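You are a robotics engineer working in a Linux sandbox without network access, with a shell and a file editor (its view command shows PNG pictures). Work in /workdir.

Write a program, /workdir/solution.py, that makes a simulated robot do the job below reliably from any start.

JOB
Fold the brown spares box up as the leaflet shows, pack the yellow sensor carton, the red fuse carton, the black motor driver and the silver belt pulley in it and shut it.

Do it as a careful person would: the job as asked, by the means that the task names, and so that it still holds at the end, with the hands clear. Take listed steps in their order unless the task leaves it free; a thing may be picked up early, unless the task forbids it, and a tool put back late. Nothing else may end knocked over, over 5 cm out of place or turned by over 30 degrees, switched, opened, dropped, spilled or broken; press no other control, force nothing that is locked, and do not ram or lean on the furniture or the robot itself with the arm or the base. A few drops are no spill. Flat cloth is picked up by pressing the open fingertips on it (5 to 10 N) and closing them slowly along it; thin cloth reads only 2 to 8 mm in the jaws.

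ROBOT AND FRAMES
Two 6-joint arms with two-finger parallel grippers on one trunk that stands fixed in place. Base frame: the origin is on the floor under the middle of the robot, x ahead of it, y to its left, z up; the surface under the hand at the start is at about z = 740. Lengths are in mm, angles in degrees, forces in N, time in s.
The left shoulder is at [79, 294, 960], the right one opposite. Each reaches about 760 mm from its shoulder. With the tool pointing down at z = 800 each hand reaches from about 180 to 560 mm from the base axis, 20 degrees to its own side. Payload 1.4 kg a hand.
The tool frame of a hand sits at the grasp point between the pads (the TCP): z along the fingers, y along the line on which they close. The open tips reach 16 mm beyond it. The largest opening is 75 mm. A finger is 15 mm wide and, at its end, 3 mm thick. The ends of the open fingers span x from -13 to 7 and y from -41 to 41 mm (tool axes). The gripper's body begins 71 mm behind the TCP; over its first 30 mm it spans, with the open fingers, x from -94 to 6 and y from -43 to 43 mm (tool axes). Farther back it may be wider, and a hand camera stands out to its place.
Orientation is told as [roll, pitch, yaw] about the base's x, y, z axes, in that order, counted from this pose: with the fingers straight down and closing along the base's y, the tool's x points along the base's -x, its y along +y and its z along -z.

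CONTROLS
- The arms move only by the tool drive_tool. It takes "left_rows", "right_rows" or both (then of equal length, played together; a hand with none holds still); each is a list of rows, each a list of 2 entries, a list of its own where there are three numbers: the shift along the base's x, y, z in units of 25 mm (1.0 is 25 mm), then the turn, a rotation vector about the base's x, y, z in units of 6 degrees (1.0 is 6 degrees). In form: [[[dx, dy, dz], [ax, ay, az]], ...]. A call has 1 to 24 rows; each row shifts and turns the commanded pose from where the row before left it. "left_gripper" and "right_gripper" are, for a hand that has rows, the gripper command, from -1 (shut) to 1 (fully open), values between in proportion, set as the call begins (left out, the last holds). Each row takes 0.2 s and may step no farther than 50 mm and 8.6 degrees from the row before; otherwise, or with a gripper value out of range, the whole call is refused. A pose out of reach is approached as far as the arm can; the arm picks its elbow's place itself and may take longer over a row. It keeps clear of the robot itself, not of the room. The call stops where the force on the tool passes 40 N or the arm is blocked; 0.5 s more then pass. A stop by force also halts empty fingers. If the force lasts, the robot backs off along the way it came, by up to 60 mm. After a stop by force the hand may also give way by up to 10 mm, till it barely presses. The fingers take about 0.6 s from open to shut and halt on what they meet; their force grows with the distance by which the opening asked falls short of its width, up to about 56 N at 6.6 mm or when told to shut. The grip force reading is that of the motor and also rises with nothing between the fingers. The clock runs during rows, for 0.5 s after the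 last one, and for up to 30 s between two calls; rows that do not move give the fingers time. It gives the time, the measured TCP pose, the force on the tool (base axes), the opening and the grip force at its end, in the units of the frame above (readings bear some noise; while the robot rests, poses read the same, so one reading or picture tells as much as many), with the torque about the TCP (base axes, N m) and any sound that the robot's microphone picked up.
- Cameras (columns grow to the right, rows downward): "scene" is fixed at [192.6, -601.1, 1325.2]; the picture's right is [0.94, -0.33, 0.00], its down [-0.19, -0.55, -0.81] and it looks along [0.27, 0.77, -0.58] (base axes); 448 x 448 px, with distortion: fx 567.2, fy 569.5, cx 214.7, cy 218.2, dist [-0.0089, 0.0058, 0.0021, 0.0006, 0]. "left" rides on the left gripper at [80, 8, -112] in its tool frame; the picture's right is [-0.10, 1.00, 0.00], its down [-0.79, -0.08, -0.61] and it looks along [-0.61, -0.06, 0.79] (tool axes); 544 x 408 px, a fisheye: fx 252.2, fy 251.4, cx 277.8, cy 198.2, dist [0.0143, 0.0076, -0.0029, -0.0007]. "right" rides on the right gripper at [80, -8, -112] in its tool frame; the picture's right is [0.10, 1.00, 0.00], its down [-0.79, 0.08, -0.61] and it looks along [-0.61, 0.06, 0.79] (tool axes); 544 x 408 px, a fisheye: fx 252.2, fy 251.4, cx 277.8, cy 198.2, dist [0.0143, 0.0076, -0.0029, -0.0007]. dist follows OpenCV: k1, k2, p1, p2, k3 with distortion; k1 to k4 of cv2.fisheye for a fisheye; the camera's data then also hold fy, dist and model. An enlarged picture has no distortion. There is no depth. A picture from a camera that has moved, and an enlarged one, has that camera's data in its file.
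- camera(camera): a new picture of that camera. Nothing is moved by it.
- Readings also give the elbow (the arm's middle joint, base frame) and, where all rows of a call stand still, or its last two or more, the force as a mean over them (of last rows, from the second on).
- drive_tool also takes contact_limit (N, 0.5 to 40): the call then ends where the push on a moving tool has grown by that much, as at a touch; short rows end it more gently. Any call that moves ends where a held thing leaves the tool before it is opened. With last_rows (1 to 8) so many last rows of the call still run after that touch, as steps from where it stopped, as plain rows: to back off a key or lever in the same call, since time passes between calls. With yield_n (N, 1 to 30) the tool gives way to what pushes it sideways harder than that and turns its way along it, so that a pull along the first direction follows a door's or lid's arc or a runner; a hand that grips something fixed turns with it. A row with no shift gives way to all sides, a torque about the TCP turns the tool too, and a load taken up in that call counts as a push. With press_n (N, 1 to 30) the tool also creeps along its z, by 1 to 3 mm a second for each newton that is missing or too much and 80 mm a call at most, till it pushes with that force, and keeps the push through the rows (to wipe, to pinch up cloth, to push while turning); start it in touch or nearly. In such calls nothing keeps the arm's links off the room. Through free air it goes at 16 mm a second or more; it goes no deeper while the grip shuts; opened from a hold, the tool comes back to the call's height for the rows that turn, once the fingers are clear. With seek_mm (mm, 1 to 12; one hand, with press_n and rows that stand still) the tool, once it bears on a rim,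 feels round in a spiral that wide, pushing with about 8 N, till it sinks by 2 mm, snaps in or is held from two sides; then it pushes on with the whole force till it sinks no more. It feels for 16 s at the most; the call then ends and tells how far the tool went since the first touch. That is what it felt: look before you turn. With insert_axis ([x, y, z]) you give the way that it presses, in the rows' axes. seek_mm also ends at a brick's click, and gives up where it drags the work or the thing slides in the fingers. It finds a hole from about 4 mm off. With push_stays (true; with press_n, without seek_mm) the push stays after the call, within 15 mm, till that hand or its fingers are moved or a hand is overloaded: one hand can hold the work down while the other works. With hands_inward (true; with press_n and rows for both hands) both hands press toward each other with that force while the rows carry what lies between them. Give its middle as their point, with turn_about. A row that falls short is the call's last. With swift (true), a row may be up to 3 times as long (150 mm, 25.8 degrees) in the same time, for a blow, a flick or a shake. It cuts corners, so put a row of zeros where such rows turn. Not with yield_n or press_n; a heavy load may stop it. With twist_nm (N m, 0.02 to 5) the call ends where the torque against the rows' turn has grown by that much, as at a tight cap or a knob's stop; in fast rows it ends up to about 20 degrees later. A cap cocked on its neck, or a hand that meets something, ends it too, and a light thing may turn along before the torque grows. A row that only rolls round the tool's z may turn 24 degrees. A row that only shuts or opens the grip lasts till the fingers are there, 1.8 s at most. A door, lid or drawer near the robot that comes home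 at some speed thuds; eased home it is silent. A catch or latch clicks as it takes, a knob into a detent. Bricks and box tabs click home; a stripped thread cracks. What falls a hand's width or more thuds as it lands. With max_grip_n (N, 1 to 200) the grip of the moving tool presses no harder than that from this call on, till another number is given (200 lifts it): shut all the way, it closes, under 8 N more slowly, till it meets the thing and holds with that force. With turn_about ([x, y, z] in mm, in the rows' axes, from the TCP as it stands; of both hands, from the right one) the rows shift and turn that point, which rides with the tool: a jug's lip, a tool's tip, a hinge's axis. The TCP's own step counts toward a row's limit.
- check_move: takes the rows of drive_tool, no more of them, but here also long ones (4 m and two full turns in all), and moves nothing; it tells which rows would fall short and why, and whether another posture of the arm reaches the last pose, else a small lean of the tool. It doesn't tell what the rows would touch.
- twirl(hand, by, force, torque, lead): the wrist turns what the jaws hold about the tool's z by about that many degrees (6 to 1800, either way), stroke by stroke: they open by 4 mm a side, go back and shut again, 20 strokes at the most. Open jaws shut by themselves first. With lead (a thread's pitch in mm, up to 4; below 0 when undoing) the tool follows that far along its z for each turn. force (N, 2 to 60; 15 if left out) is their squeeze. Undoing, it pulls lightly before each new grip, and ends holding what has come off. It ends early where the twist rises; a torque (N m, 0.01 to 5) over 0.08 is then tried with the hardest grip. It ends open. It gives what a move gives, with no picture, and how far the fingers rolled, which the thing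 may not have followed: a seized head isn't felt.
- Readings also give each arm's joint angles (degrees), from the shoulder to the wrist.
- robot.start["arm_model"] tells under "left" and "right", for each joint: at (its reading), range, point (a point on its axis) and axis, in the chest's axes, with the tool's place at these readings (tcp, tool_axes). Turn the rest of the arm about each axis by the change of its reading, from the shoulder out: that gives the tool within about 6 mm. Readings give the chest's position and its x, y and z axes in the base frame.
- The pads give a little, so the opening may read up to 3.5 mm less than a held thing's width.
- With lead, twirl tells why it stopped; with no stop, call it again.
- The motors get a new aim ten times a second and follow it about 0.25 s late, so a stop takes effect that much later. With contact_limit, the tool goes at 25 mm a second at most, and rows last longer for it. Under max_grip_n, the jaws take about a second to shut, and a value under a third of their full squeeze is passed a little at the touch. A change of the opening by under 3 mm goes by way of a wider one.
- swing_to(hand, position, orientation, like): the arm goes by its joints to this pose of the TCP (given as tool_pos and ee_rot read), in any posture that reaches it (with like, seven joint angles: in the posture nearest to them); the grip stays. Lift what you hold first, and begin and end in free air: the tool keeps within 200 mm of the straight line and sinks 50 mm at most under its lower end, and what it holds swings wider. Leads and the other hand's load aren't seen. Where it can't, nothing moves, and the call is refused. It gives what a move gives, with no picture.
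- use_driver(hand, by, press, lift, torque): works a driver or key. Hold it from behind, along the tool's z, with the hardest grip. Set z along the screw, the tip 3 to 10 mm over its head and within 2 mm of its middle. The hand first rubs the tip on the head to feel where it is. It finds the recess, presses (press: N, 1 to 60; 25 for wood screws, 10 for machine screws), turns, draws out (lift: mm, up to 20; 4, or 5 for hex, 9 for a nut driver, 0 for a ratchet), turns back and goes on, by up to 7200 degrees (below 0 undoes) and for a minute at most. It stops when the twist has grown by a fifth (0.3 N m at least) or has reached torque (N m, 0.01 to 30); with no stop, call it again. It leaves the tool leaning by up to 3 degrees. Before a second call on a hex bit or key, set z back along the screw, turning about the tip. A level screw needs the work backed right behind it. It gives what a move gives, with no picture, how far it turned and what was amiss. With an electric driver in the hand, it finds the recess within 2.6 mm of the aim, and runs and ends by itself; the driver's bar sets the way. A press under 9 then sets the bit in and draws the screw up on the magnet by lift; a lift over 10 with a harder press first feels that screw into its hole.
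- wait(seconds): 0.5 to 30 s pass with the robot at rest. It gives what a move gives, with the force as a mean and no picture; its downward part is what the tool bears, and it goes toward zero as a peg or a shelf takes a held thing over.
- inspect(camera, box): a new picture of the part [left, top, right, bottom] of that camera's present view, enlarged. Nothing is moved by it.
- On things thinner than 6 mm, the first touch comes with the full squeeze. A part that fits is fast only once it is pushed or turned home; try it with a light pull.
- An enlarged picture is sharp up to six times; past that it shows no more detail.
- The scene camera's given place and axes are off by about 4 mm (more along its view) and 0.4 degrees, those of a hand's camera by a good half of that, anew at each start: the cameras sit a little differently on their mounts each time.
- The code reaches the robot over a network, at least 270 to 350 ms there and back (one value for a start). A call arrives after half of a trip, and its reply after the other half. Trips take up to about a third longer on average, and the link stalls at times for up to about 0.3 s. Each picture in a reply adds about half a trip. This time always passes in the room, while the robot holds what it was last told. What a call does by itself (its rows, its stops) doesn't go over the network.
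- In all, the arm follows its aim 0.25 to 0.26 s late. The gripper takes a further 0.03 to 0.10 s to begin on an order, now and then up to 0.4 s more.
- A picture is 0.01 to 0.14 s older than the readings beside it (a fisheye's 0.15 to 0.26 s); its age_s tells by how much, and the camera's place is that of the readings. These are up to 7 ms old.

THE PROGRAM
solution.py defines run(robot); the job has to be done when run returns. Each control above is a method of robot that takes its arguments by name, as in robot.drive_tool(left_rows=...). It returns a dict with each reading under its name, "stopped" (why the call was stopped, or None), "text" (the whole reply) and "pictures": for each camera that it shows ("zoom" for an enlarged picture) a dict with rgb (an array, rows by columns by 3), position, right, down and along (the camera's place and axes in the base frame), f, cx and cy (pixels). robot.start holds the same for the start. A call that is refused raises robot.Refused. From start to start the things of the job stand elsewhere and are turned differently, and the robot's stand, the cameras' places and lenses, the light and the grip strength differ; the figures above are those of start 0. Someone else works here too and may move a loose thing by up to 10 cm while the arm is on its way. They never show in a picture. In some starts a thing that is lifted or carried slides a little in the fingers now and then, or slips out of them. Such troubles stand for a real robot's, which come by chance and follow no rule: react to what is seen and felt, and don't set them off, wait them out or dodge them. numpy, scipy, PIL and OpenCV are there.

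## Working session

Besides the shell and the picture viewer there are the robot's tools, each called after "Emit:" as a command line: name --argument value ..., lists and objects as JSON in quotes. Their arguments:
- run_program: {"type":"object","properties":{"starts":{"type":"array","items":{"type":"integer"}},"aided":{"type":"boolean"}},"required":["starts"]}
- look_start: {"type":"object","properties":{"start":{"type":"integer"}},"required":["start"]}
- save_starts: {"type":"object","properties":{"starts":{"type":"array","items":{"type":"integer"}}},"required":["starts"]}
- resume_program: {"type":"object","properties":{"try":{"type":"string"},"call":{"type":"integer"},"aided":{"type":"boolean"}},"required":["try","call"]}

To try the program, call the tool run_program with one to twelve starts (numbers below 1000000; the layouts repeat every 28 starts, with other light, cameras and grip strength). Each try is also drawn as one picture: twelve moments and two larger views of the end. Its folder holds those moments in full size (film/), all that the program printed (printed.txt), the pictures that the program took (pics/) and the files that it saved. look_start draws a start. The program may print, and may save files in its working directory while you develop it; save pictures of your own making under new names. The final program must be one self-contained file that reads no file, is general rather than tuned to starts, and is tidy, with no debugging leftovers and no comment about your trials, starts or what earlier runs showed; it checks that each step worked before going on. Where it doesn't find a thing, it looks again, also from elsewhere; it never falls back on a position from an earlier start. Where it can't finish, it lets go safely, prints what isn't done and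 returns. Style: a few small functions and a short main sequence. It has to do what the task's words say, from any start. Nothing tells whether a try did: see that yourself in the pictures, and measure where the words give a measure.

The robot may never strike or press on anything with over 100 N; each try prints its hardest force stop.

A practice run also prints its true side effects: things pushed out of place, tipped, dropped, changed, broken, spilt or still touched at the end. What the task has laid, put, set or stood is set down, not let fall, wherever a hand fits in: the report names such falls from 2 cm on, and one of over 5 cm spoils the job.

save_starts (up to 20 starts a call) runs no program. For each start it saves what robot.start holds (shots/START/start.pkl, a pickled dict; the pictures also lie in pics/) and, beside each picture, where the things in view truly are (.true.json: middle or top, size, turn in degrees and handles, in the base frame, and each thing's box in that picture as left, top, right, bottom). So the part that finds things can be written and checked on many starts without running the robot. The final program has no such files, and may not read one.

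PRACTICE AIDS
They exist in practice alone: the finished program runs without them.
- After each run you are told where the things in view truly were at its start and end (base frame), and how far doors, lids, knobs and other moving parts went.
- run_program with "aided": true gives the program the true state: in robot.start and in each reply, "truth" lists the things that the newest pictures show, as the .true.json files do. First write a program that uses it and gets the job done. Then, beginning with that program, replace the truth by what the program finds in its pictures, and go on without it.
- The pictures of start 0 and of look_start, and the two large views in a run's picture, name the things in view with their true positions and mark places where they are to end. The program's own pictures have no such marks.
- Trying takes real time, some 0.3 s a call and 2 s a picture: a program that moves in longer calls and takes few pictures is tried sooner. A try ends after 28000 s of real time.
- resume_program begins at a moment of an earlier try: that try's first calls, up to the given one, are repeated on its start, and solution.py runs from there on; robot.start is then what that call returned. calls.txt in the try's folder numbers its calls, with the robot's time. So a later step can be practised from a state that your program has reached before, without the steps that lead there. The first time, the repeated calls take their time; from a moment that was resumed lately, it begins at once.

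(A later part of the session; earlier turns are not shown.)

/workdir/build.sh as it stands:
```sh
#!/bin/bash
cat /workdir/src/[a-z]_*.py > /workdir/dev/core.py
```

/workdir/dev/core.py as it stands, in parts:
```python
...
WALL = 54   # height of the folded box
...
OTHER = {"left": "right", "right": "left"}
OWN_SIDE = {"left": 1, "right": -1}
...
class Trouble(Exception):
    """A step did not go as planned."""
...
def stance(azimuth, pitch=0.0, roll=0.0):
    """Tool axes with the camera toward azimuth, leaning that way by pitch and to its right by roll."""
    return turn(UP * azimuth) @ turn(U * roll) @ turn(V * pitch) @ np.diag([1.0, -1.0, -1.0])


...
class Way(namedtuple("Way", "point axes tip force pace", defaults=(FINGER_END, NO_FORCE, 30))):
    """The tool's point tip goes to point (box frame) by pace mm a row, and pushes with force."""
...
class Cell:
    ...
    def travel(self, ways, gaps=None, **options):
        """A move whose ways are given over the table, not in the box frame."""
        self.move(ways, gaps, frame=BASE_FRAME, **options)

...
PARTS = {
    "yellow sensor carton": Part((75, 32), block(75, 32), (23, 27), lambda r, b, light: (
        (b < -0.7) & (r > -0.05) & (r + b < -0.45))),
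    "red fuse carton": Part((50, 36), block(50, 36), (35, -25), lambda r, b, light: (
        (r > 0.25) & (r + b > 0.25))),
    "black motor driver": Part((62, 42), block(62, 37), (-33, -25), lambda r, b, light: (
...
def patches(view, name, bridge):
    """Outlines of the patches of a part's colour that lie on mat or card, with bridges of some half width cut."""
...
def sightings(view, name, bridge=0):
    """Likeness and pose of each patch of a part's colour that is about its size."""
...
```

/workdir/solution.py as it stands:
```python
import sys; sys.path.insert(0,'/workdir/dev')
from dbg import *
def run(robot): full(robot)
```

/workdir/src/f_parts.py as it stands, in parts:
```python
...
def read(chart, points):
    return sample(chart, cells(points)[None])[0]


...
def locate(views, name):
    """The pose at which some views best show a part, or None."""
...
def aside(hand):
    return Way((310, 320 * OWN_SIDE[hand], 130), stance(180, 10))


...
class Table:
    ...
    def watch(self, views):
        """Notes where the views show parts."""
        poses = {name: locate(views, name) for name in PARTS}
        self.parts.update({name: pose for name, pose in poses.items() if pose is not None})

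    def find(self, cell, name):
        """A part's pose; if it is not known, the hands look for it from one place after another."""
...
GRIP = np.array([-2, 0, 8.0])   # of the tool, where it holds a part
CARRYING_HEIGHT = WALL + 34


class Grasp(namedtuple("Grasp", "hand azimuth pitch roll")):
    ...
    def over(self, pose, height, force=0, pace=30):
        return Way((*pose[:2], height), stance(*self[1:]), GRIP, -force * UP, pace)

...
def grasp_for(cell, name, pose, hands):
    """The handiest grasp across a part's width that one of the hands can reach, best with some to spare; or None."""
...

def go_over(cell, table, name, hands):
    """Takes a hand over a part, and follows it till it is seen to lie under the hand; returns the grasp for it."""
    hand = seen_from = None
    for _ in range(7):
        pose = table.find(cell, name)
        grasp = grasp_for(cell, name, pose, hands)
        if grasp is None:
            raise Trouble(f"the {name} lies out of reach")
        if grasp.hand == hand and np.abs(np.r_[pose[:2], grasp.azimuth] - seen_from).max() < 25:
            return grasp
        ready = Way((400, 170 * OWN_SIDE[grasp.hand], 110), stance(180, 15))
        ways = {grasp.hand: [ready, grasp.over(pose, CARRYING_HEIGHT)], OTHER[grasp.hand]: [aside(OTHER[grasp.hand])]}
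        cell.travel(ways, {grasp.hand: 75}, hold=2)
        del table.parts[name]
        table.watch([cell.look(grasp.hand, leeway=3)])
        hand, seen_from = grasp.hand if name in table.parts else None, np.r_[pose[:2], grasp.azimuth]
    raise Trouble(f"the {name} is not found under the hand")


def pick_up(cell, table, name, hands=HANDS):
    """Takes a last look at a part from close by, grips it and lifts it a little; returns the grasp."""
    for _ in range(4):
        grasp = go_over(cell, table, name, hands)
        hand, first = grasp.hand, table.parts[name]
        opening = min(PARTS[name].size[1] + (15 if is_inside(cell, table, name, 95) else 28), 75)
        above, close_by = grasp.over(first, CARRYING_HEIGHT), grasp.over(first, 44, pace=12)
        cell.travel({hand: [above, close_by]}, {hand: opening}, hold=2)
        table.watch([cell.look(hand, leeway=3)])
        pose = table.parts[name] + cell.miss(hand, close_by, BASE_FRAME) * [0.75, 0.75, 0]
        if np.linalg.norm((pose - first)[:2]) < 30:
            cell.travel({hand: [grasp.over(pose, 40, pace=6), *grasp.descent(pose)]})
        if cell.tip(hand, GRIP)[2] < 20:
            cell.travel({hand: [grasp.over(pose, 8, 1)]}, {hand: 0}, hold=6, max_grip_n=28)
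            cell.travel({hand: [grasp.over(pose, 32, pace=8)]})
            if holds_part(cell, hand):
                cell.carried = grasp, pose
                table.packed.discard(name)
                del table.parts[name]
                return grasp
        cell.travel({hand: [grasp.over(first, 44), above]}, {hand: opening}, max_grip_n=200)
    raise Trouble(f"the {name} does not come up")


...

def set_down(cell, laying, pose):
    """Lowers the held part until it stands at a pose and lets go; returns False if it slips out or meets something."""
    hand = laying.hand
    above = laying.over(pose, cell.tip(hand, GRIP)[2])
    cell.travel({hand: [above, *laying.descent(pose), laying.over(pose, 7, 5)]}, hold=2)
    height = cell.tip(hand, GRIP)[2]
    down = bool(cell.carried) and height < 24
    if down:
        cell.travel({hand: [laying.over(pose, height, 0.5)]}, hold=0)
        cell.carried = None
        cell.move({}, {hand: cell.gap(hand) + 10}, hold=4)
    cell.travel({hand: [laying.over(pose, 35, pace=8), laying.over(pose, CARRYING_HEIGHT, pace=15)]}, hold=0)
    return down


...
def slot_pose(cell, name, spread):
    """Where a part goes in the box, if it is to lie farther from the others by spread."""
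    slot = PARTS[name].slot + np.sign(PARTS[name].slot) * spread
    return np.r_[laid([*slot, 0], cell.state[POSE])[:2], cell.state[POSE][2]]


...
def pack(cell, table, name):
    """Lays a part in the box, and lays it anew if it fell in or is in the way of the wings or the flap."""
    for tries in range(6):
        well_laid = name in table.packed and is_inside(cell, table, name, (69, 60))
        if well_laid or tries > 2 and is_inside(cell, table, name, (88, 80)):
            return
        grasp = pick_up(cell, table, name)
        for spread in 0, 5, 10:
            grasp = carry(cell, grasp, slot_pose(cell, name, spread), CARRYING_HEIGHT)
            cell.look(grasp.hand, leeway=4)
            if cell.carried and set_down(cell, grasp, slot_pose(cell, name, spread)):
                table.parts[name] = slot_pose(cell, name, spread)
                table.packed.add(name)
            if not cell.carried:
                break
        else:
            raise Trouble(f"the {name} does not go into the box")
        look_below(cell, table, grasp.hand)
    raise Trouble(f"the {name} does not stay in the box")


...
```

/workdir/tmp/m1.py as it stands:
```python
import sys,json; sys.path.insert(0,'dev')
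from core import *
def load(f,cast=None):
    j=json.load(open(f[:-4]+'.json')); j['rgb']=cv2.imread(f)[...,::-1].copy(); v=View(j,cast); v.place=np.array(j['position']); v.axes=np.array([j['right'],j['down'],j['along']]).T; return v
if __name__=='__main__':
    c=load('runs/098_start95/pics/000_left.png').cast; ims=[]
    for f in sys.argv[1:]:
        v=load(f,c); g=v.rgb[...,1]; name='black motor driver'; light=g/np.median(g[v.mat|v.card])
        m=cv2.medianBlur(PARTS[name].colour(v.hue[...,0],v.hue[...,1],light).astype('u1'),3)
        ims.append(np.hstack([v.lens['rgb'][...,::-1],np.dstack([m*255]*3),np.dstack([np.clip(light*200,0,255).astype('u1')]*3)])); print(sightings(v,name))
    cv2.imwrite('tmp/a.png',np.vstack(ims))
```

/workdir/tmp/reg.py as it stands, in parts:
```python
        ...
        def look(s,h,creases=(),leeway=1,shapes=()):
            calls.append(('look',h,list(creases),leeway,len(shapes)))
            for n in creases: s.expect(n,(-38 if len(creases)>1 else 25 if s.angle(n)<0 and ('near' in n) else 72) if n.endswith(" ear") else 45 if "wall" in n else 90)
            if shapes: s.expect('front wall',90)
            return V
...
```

```bash
cd /workdir && python - <<'E'
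p='src/f_parts.py'; s=open(p).read()
a=s.index('def go_over'); b=s.index('def pick_up')
s=s[:a]+'''def go_over(cell, table, name, hands):
    """Takes a hand over a part, and follows it till it is seen to have stayed there; returns the grasp for it."""
    hand = aim = None
    for _ in range(7):
        lost = name not in table.parts
        pose = table.find(cell, name)
        grasp = grasp_for(cell, name, pose, hands)
        if grasp is None:
            raise Trouble(f"the {name} lies out of reach")
        stayed = grasp.hand == hand and np.abs(np.r_[pose[:2], grasp.azimuth] - aim).max() < 25
        hand, aim = grasp.hand, np.r_[pose[:2], grasp.azimuth]
        if lost or not stayed:
            ways = [Way((400, 170 * OWN_SIDE[hand], 110), stance(180, 15)), grasp.over(pose, CARRYING_HEIGHT)]
            cell.travel({hand: ways, OTHER[hand]: [aside(OTHER[hand])]}, {hand: 75}, hold=2)
        if stayed:
            return grasp
        del table.parts[name]
        table.watch([cell.look(hand, leeway=3)])
    raise Trouble(f"the {name} is not found under the hand")


'''+s[b:]
s=s.replace('''def set_down(cell, laying, pose):
    """Lowers the held part until it stands at a pose and lets go; returns False if it slips out or meets something."""
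''','''def set_down(cell, laying, pose, slid=SLIDE):
    """Lowers the held part until it stands at a pose and lets go; returns False if it slips out or meets something."""
''').replace('height < 24\n','height < 24 + slid\n').replace('''CARRYING_HEIGHT = WALL + 34
''','''CARRYING_HEIGHT = WALL + 34
SLIDE = 14                      # by which a part may have slid down in the fingers
''').replace('''        for spread in 0, 5, 10:
''','''        for spread, slid in (0, 0), (4, SLIDE), (9, SLIDE):
''').replace('set_down(cell, grasp, slot_pose(cell, name, spread)):','set_down(cell, grasp, slot_pose(cell, name, spread), slid):')
s=s.replace('''    cell.travel({hand: [laying.over(pose, 35, pace=8), laying''','''    cell.travel({hand: [laying.over(pose, max(35, height + 10), pace=8), laying''')
open(p,'w').write(s)
E
./build.sh; sed -n '/^def set_down/,/^def look_below/p' src/f_parts.py; python tmp/reg.py | cut -c1-200; python - <<'E'
import sys,glob,json; sys.path.insert(0,'/workdir/tmp'); sys.path.insert(0,'/workdir/dev')
from m1 import *
c=load('runs/098_start95/pics/000_left.png').cast
print([ (lambda p: None if p is None else p.round().tolist())(locate([load(f[:-5]+'.png',c)],'black motor driver')) for f in sorted(glob.glob('runs/098_start95/pics/*_left.json')) if json.load(open(f))['position'][1]>500][:12])
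E
```

```text
def set_down(cell, laying, pose, slid=SLIDE):
    """Lowers the held part until it stands at a pose and lets go; returns False if it slips out or meets something."""
    hand = laying.hand
    above = laying.over(pose, cell.tip(hand, GRIP)[2])
    cell.travel({hand: [above, *laying.descent(pose), laying.over(pose, 7, 5)]}, hold=2)
    height = cell.tip(hand, GRIP)[2]
    down = bool(cell.carried) and height < 24 + slid
    if down:
        cell.travel({hand: [laying.over(pose, height, 0.5)]}, hold=0)
        cell.carried = None
        cell.move({}, {hand: cell.gap(hand) + 10}, hold=4)
    cell.travel({hand: [laying.over(pose, max(35, height + 10), pace=8), laying.over(pose, CARRYING_HEIGHT, pace=15)]}, hold=0)
    return down


def look_below(cell, table, hand):
444 444
same
[None, None, None, None, None, None, None, None, None, None, None, None]
```

```bash
cd /workdir && python - <<'E'
import sys,glob,json; sys.path.insert(0,'/workdir/tmp'); sys.path.insert(0,'/workdir/dev')
from m1 import *
c=load('runs/098_start95/pics/000_left.png').cast
for f in ('534','551','038'):
    v=load(f'runs/098_start95/pics/{f}_left.png',c)
    for b in 0,3,6: print(f,b,[(round(a),k.mean((0,1)).round()) for k,a in patches(v,'black motor driver',b)],[(round(a,2),p.round()) for a,p in sightings(v,'black motor driver',b)])
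E
```

```text
534 0 [(62, array([ 38., 178.]))] []
534 3 [(4410, array([278., 109.]))] [(np.float64(0.68), array([341., 498., 171.]))]
534 6 [(4308, array([278., 107.]))] [(np.float64(0.71), array([341., 498., 170.]))]
551 0 [(76, array([ 43., 185.]))] []
551 3 [(4564, array([276., 112.]))] [(np.float64(0.66), array([342., 498., 170.]))]
551 6 [(4475, array([276., 109.]))] [(np.float64(0.69), array([342., 498., 170.]))]
038 0 [(96, array([169.,  81.]))] []
038 3 [(4409, array([269., 117.]))] [(np.float64(0.69), array([341., 498., 171.]))]
038 6 [(4298, array([269., 114.]))] [(np.float64(0.72), array([341., 498., 171.]))]
```

```bash
cd /workdir && cat > tmp/m3.py <<'E'
import sys,glob,re,time,pickle; sys.path.insert(0,'tmp')
from m1 import *
out=[]
for run in sys.argv[2:]:
    d=glob.glob('runs/'+run)[0]; log=open(d+'/log.txt').read()
    T={n:np.array([[float(x) for x in m] for m in re.findall(n[:3]+r'\((-?\d+),(-?\d+),(-?\d+),-?\d+,-?\d+\)',log)]).reshape(-1,3) for n in PARTS}
    cast={}; fs=sorted(glob.glob(d+'/pics/*_left.png')+glob.glob(d+'/pics/*_right.png'))[:130]
    for f in fs:
        h=f[-9:]; v=load(f,cast.get(h)); cast[h]=v.cast
        for n in PARTS:
            for b in 0,3,6:
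                for a,p in sightings(v,n,b):
                    dist=np.linalg.norm(v.place[:2]-p[:2]); e=np.linalg.norm(T[n][:,:2]-p[:2],axis=1).min() if len(T[n]) else 999
                    out.append((f,n[:3],b,a,dist,e,p))
pickle.dump(out,open(sys.argv[1],'wb'))
E
(python tmp/m3.py tmp/o1.pkl 098_start95 097_start64 096_start62 095_start33 & python tmp/m3.py tmp/o2.pkl 098_start89 096_start35 093_start31 088_start30; wait); python - <<'E'
import pickle,numpy as np
o=pickle.load(open('/workdir/tmp/o1.pkl','rb'))+pickle.load(open('/workdir/tmp/o2.pkl','rb'))
for n in 'yel','red','bla','sil':
    for lo,hi in (0,130),(130,200),(200,300),(300,400),(400,900):
        s=[x for x in o if x[1]==n and lo<=x[4]<hi]
        g=np.array([x[3] for x in s if x[5]<25+x[4]*.16 and x[2]==0]); b=np.array([x[3] for x in s if x[5]>=25+x[4]*.16])
        print(n,lo,'good',len(g),np.percentile(g,[0,10,50]).round(2) if len(g) else '','bad',len(b),np.sort(b)[::-1][:6].round(2))
E
```

```text
yel 0 good 54 [0.52 0.59 0.91] bad 0 []
yel 130 good 91 [0.48 0.69 0.85] bad 13 [0.7  0.56 0.53 0.53 0.52 0.52]
yel 200 good 134 [0.41 0.51 0.86] bad 5 [0.68 0.68 0.67 0.56 0.55]
yel 300 good 97 [0.41 0.48 0.71] bad 5 [0.58 0.47 0.47 0.46 0.46]
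yel 400 good 84 [0.45 0.49 0.6 ] bad 20 [0.58 0.56 0.53 0.52 0.52 0.51]
red 0 good 25 [0.83 0.88 0.93] bad 0 []
red 130 good 110 [0.41 0.84 0.9 ] bad 0 []
red 200 good 128 [0.45 0.77 0.88] bad 8 [0.64 0.63 0.63 0.59 0.57 0.52]
red 300 good 169 [0.44 0.73 0.86] bad 0 []
red 400 good 66 [0.46 0.66 0.82] bad 15 [0.83 0.81 0.8  0.79 0.75 0.74]
bla 0 good 35 [0.42 0.7  0.83] bad 1 [0.17]
bla 130 good 43 [0.62 0.75 0.8 ] bad 0 []
bla 200 good 46 [0.57 0.66 0.77] bad 0 []
bla 300 good 64 [0.48 0.53 0.65] bad 0 []
bla 400 good 56 [0.42 0.47 0.59] bad 1 [0.43]
sil 0 good 48 [0.43 0.65 0.89] bad 0 []
sil 130 good 38 [0.57 0.7  0.86] bad 2 [0.58 0.42]
sil 200 good 135 [0.5  0.75 0.84] bad 20 [0.68 0.65 0.65 0.63 0.61 0.58]
sil 300 good 106 [0.46 0.57 0.82] bad 88 [0.71 0.68 0.67 0.66 0.65 0.65]
sil 400 good 78 [0.43 0.49 0.74] bad 89 [0.8  0.75 0.71 0.68 0.66 0.65]
```

```bash
cd /workdir && sed -n '1,24p' src/f_parts.py && sed -n '/^def locate/,/^LOOKOUTS/p' src/f_parts.py && for f in src/*.py; do awk -v f=$f 'length>120{print substr(f,5,1)":"NR":"$0}' $f; done
```

```text
# ---------------------------------------------------------------------------- the parts and the table

def block(length, width):
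    return np.array([(u * length / 2, v * width / 2, z) for u in (1, -1) for v in (1, -1) for z in (0, 20)])


def disc(diameter):
    return np.array([turn(UP * angle) @ [diameter / 2, 0, 20] for angle in range(0, 360, 20)])


# size: length and width; shape: of what shows in the colour; slot: its place in the box;
# colour: a test of red and blue hue and of brightness
Part = namedtuple("Part", "size shape slot colour")
PARTS = {
    "yellow sensor carton": Part((75, 32), block(75, 32), (23, 27), lambda r, b, light: (
        (b < -0.7) & (r > -0.05) & (r + b < -0.45))),
    "red fuse carton": Part((50, 36), block(50, 36), (35, -25), lambda r, b, light: (
        (r > 0.25) & (r + b > 0.25))),
    "black motor driver": Part((62, 42), block(62, 37), (-33, -25), lambda r, b, light: (
        (r < 0.25) & (r - b < 0.25) & (light < np.where(r > -0.14, 0.8, 0.4)) | (r < -0.3) & (r + b < -0.66))),
    "silver belt pulley": Part((39, 39), disc(39), (-45, 27), lambda r, b, light: (
        (np.hypot(r, b) < 0.14) & (light > 0.85))),
def locate(views, name):
    """The pose at which some views best show a part, or None."""
    for bridge, least in (0, 0.62), (3, 0.68), (6, 0.68):
        found = [(fit - np.linalg.norm(view.place[:2] - pose[:2]) / 2000, pose)
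                 for view in views for fit, pose in sightings(view, name, bridge)]
        fit, pose = max(found, key=lambda sighting: sighting[0], default=(0, None))
        if fit > least:
            return pose
    return None


LOOKOUTS = [(hand, Way((x, y * OWN_SIDE[hand], z), stance(180 + off * OWN_SIDE[hand], pitch)))
f:283:    cell.travel({hand: [laying.over(pose, max(35, height + 10), pace=8), laying.over(pose, CARRYING_HEIGHT, pace=15)]}, hold=0)
```

```bash
cd /workdir && python - <<'E'
p='src/f_parts.py'; s=open(p).read()
def R(a,b):
    global s
    assert s.count(a)==1,a
    s=s.replace(a,b)
R('''# colour: a test of red and blue hue and of brightness
Part = namedtuple("Part", "size shape slot colour")''','''# least: the likeness that a patch needs to pass for it; colour: a test of red and blue hue and of brightness
Part = namedtuple("Part", "size shape slot least colour")''')
R('(23, 27), lambda','(23, 27), 0.62, lambda'); R('(35, -25), lambda','(35, -25), 0.62, lambda')
R('(-33, -25), lambda','(-33, -25), 0.57, lambda'); R('(-45, 27), lambda','(-45, 27), 0.62, lambda')
R('for bridge, least in (0, 0.62), (3, 0.68), (6, 0.68):','for bridge in 0, 3, 6:')
R('if fit > least:','if fit > PARTS[name].least + (0.03 if bridge else 0):')
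R('''    cell.travel({hand: [laying.over(pose, max(35, height + 10), pace=8), laying.over(pose, CARRYING_HEIGHT, pace=15)]}, hold=0)
''','''    clear = laying.over(pose, max(35, height + 10), pace=8)
    cell.travel({hand: [clear, laying.over(pose, CARRYING_HEIGHT, pace=15)]}, hold=0)
''')
open(p,'w').write(s)
E
./build.sh; python tmp/reg.py | cut -c1-200; python - <<'E'
import sys,glob,json; sys.path.insert(0,'/workdir/tmp'); sys.path.insert(0,'/workdir/dev')
from m1 import *
c=load('runs/098_start95/pics/000_left.png').cast
print([ (lambda p: None if p is None else p.round().tolist())(locate([load(f[:-5]+'.png',c)],'black motor driver')) for f in sorted(glob.glob('runs/098_start95/pics/*_left.json')) if json.load(open(f))['position'][1]>500][:8])
E
cp -r src bak/src_099; cp dev/core.py solution.py; grep -n "open(\|import\|print(" solution.py
```

```text
444 444
same
[[341.0, 498.0, 171.0], [340.0, 498.0, 172.0], [341.0, 498.0, 172.0], [341.0, 498.0, 171.0], [342.0, 498.0, 170.0], [341.0, 497.0, 170.0], [341.0, 498.0, 170.0], [341.0, 498.0, 171.0]]
6:import re
7:from collections import namedtuple
8:from contextlib import suppress
9:from copy import copy
10:from itertools import product
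12:import cv2
13:import numpy as np
1281:    def footprint(self, name):
1286:        masks = [covered(self.footprint(name)) for name in self.parts if name != but]
1688:                  if read(to_zone, table.footprint(name)).min() < 10 and not is_inside(cell, table, name, 95)]
1780:            print("Trouble:", trouble)
1812:            print("Done:", steps.pop(0)[0])
1814:        print("Not done:", ", ".join(step[0] for step in steps))
```

Emit:
run_program --starts '[14,15]' --aided false

```text
start 14: the program ran to its end; ended at 1119 s after 485 calls; force stops 0; side effects: none; picture: runs/099_start14/film.png
truly, at the start (base frame, mm): brown spares box middle [331.0, 42.0, 741.0], turned 165.0 degrees; yellow sensor carton middle [549.0, 184.0, 750.0], turned -121.0 degrees; brown spares box inside top [331.0, 40.0, 743.0], turned 165.0 degrees; red fuse carton middle [587.0, 37.0, 750.0], turned -178.0 degrees; black motor driver middle [568.0, -99.0, 749.0], turned -78.0 degrees; silver belt pulley middle [506.0, -214.0, 750.0], turned 90.0 degrees; brown spares box left lid wing middle [376.0, -179.0, 741.0], turned to 0.0 degrees (shut 90.0, open 0.0); brown spares box lid middle [281.0, -151.0, 741.0], turned to -0.0 degrees (shut 90.0, open 0.0); brown spares box right front ear middle [251.0, 169.0, 741.0], turned to -0.0 degrees (shut 90.0, open 0.0); brown spares box lid flap middle [258.0, -240.0, 741.0], turned to 0.0 degrees (shut 90.0, open 0.0); brown spares box left back ear middle [412.0, -84.0, 741.0], turned to 0.0 degrees (shut 90.0, open 0.0); brown spares box front wall middle [357.0, 141.0, 741.0], turned to -0.0 degrees (shut 90.0, open 0.0); brown spares box wall top middle [364.0, 169.0, 741.0], turned to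 -0.0 degrees (shut 90.0, open 0.0); brown spares box inner wall middle [372.0, 196.0, 741.0], turned to -0.0 degrees (shut 90.0, open 0.0); brown spares box back wall middle [306.0, -57.0, 741.0], turned to -0.0 degrees (shut 90.0, open 0.0); brown spares box right side middle [225.0, 69.0, 741.0], turned to -0.0 degrees (shut 90.0, open 0.0)
truly, at the end (base frame, mm): brown spares box middle [409.0, 62.0, 741.0], turned -179.0 degrees; brown spares box wall top middle [408.0, 136.0, 793.0], turned to 81.1 degrees (shut 90.0, open 0.0); brown spares box front wall middle [408.0, 139.0, 767.0], turned to 89.5 degrees (shut 90.0, open 0.0); brown spares box back wall middle [411.0, -15.0, 767.0], turned to 87.9 degrees (shut 90.0, open 0.0); brown spares box lid flap middle [409.0, 128.0, 773.0], turned to 88.4 degrees (shut 90.0, open 0.0); brown spares box inner wall middle [409.0, 132.0, 768.0], turned to 98.0 degrees (shut 90.0, open 0.0); brown spares box right back ear middle [355.0, -10.0, 767.0], turned to 93.9 degrees (shut 90.0, open 0.0); brown spares box lid middle [410.0, 55.0, 793.0], turned to 91.3 degrees (shut 90.0, open 0.0); brown spares box right lid wing middle [334.0, 58.0, 775.0], turned to 102.3 degrees (shut 90.0, open 0.0); brown spares box right side middle [325.0, 61.0, 767.0], turned to 89.9 degrees (shut 90.0, open 0.0); brown spares box left side middle [494.0, 63.0, 767.0], turned to 89.8 degrees (shut 90.0, open 0.0); leaflet middle [749.0, -7.0, 873.0], turned -89.0 degrees; yellow lead middle [410.0, -442.0, 743.0]; yellow plug middle [253.0, -441.0, 746.0], turned -90.0 degrees; yellow plug middle [567.0, -441.0, 746.0], turned -90.0 degrees; yellow lead middle [410.0, -482.0, 743.0]
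truly, parts that move: brown spares box left lid wing turns from 90 (shut) to 0 (open) degrees: 0 at the start, 0 to 172 on the way, 101.8 at the end; brown spares box lid turns from 90 (shut) to 0 (open) degrees: -0 at the start, -0.3 to 92.3 on the way, 91.3 at the end; brown spares box right front ear turns from 90 (shut) to 0 (open) degrees: -0 at the start, -53.1 to 145.7 on the way, 90 at the end; brown spares box lid flap turns from 90 (shut) to 0 (open) degrees: 0 at the start, -0.1 to 172 on the way, 88.4 at the end; brown spares box left back ear turns from 90 (shut) to 0 (open) degrees: 0 at the start, -17.5 to 172.1 on the way, 93.8 at the end; brown spares box front wall turns from 90 (shut) to 0 (open) degrees: -0 at the start, -1.1 to 90.7 on the way, 89.5 at the end; brown spares box wall top turns from 90 (shut) to 0 (open) degrees: -0 at the start, -0.3 to 98.4 on the way, 81.1 at the end; brown spares box inner wall turns from 90 (shut) to 0 (open) degrees: -0 at the start, -2 to 109.9 on the way, 98 at the end
Done: far side wall up
Done: near side wall up
Done: front ears in
Done: back ears in
Done: front wall rolled over
Done: near wing up
Done: far wing up
Done: flap up
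Done: yellow sensor carton packed
Done: red fuse carton packed
Done: black motor driver packed
Done: silver belt pulley packed
Done: parts checked
Done: lid shut
Done: hands clear

start 15: the program ran to its end; ended at 1097 s after 482 calls; force stops 0; side effects: none; picture: runs/099_start15/film.png
truly, at the start (base frame, mm): brown spares box middle [276.0, 29.0, 741.0], turned -167.0 degrees; yellow sensor carton middle [488.0, 224.0, 750.0], turned 98.0 degrees; brown spares box inside top [277.0, 27.0, 743.0], turned -167.0 degrees; red fuse carton middle [456.0, 78.0, 750.0], turned -116.0 degrees; black motor driver middle [519.0, -281.0, 749.0], turned 147.0 degrees; silver belt pulley middle [534.0, -77.0, 750.0], turned -51.0 degrees; brown spares box lid middle [322.0, -165.0, 741.0], turned to 0.0 degrees (shut 90.0, open 0.0); brown spares box front wall middle [253.0, 129.0, 741.0], turned to -0.0 degrees (shut 90.0, open 0.0); brown spares box left lid wing middle [419.0, -145.0, 741.0], turned to 0.0 degrees (shut 90.0, open 0.0); brown spares box left front ear middle [359.0, 154.0, 741.0], turned to -0.0 degrees (shut 90.0, open 0.0); brown spares box wall top middle [246.0, 157.0, 741.0], turned to -0.0 degrees (shut 90.0, open 0.0); brown spares box left side middle [383.0, 54.0, 741.0], turned to -0.0 degrees (shut 90.0, open 0.0); brown spares box lid flap middle [344.0, -255.0, 741.0], turned to 0.0 degrees (shut 90.0, open 0.0); brown spares box inner wall middle [239.0, 184.0, 741.0], turned to -0.0 degrees (shut 90.0, open 0.0); brown spares box back wall middle [300.0, -70.0, 741.0], turned to -0.0 degrees (shut 90.0, open 0.0); brown spares box left back ear middle [406.0, -45.0, 741.0], turned to 0.0 degrees (shut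 90.0, open 0.0)
truly, at the end (base frame, mm): brown spares box middle [387.0, 55.0, 741.0], turned -179.0 degrees; brown spares box wall top middle [386.0, 128.0, 793.0], turned to 81.8 degrees (shut 90.0, open 0.0); brown spares box front wall middle [386.0, 132.0, 767.0], turned to 89.5 degrees (shut 90.0, open 0.0); brown spares box back wall middle [387.0, -23.0, 767.0], turned to 87.9 degrees (shut 90.0, open 0.0); brown spares box lid flap middle [386.0, 120.0, 773.0], turned to 88.2 degrees (shut 90.0, open 0.0); brown spares box inner wall middle [386.0, 125.0, 768.0], turned to 97.3 degrees (shut 90.0, open 0.0); brown spares box right back ear middle [332.0, -17.0, 767.0], turned to 93.3 degrees (shut 90.0, open 0.0); brown spares box lid middle [387.0, 48.0, 793.0], turned to 91.5 degrees (shut 90.0, open 0.0); brown spares box right lid wing middle [311.0, 51.0, 774.0], turned to 102.2 degrees (shut 90.0, open 0.0); brown spares box right side middle [302.0, 54.0, 767.0], turned to 89.7 degrees (shut 90.0, open 0.0); brown spares box left side middle [471.0, 56.0, 767.0], turned to 89.8 degrees (shut 90.0, open 0.0); leaflet middle [687.0, 62.0, 873.0], turned -93.0 degrees; yellow lead middle [360.0, -442.0, 743.0]; yellow plug middle [517.0, -441.0, 746.0], turned -90.0 degrees; yellow lead middle [360.0, -482.0, 743.0]; yellow plug middle [517.0, -481.0, 746.0], turned -90.0 degrees
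truly, parts that move: brown spares box lid turns from 90 (shut) to 0 (open) degrees: 0 at the start, -0.3 to 92.4 on the way, 91.5 at the end; brown spares box front wall turns from 90 (shut) to 0 (open) degrees: -0 at the start, -1.8 to 90.5 on the way, 89.5 at the end; brown spares box left lid wing turns from 90 (shut) to 0 (open) degrees: 0 at the start, 0 to 172 on the way, 101.8 at the end; brown spares box left front ear turns from 90 (shut) to 0 (open) degrees: -0 at the start, -31.2 to 149.1 on the way, 89.6 at the end; brown spares box wall top turns from 90 (shut) to 0 (open) degrees: -0 at the start, -0.3 to 97.7 on the way, 81.8 at the end; brown spares box left side turns from 90 (shut) to 0 (open) degrees: -0 at the start, -0 to 147.8 on the way, 89.8 at the end; brown spares box lid flap turns from 90 (shut) to 0 (open) degrees: 0 at the start, 0 to 172 on the way, 88.2 at the end; brown spares box inner wall turns from 90 (shut) to 0 (open) degrees: -0 at the start, -2 to 110.6 on the way, 97.3 at the end
Trouble: a move fell short
Done: far side wall up
Done: near side wall up
Done: front ears in
Done: back ears in
Done: front wall rolled over
Done: near wing up
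Done: far wing up
Done: flap up
Done: yellow sensor carton packed
Done: red fuse carton packed
Done: black motor driver packed
Done: silver belt pulley packed
Done: parts checked
Done: lid shut
Done: hands clear
```

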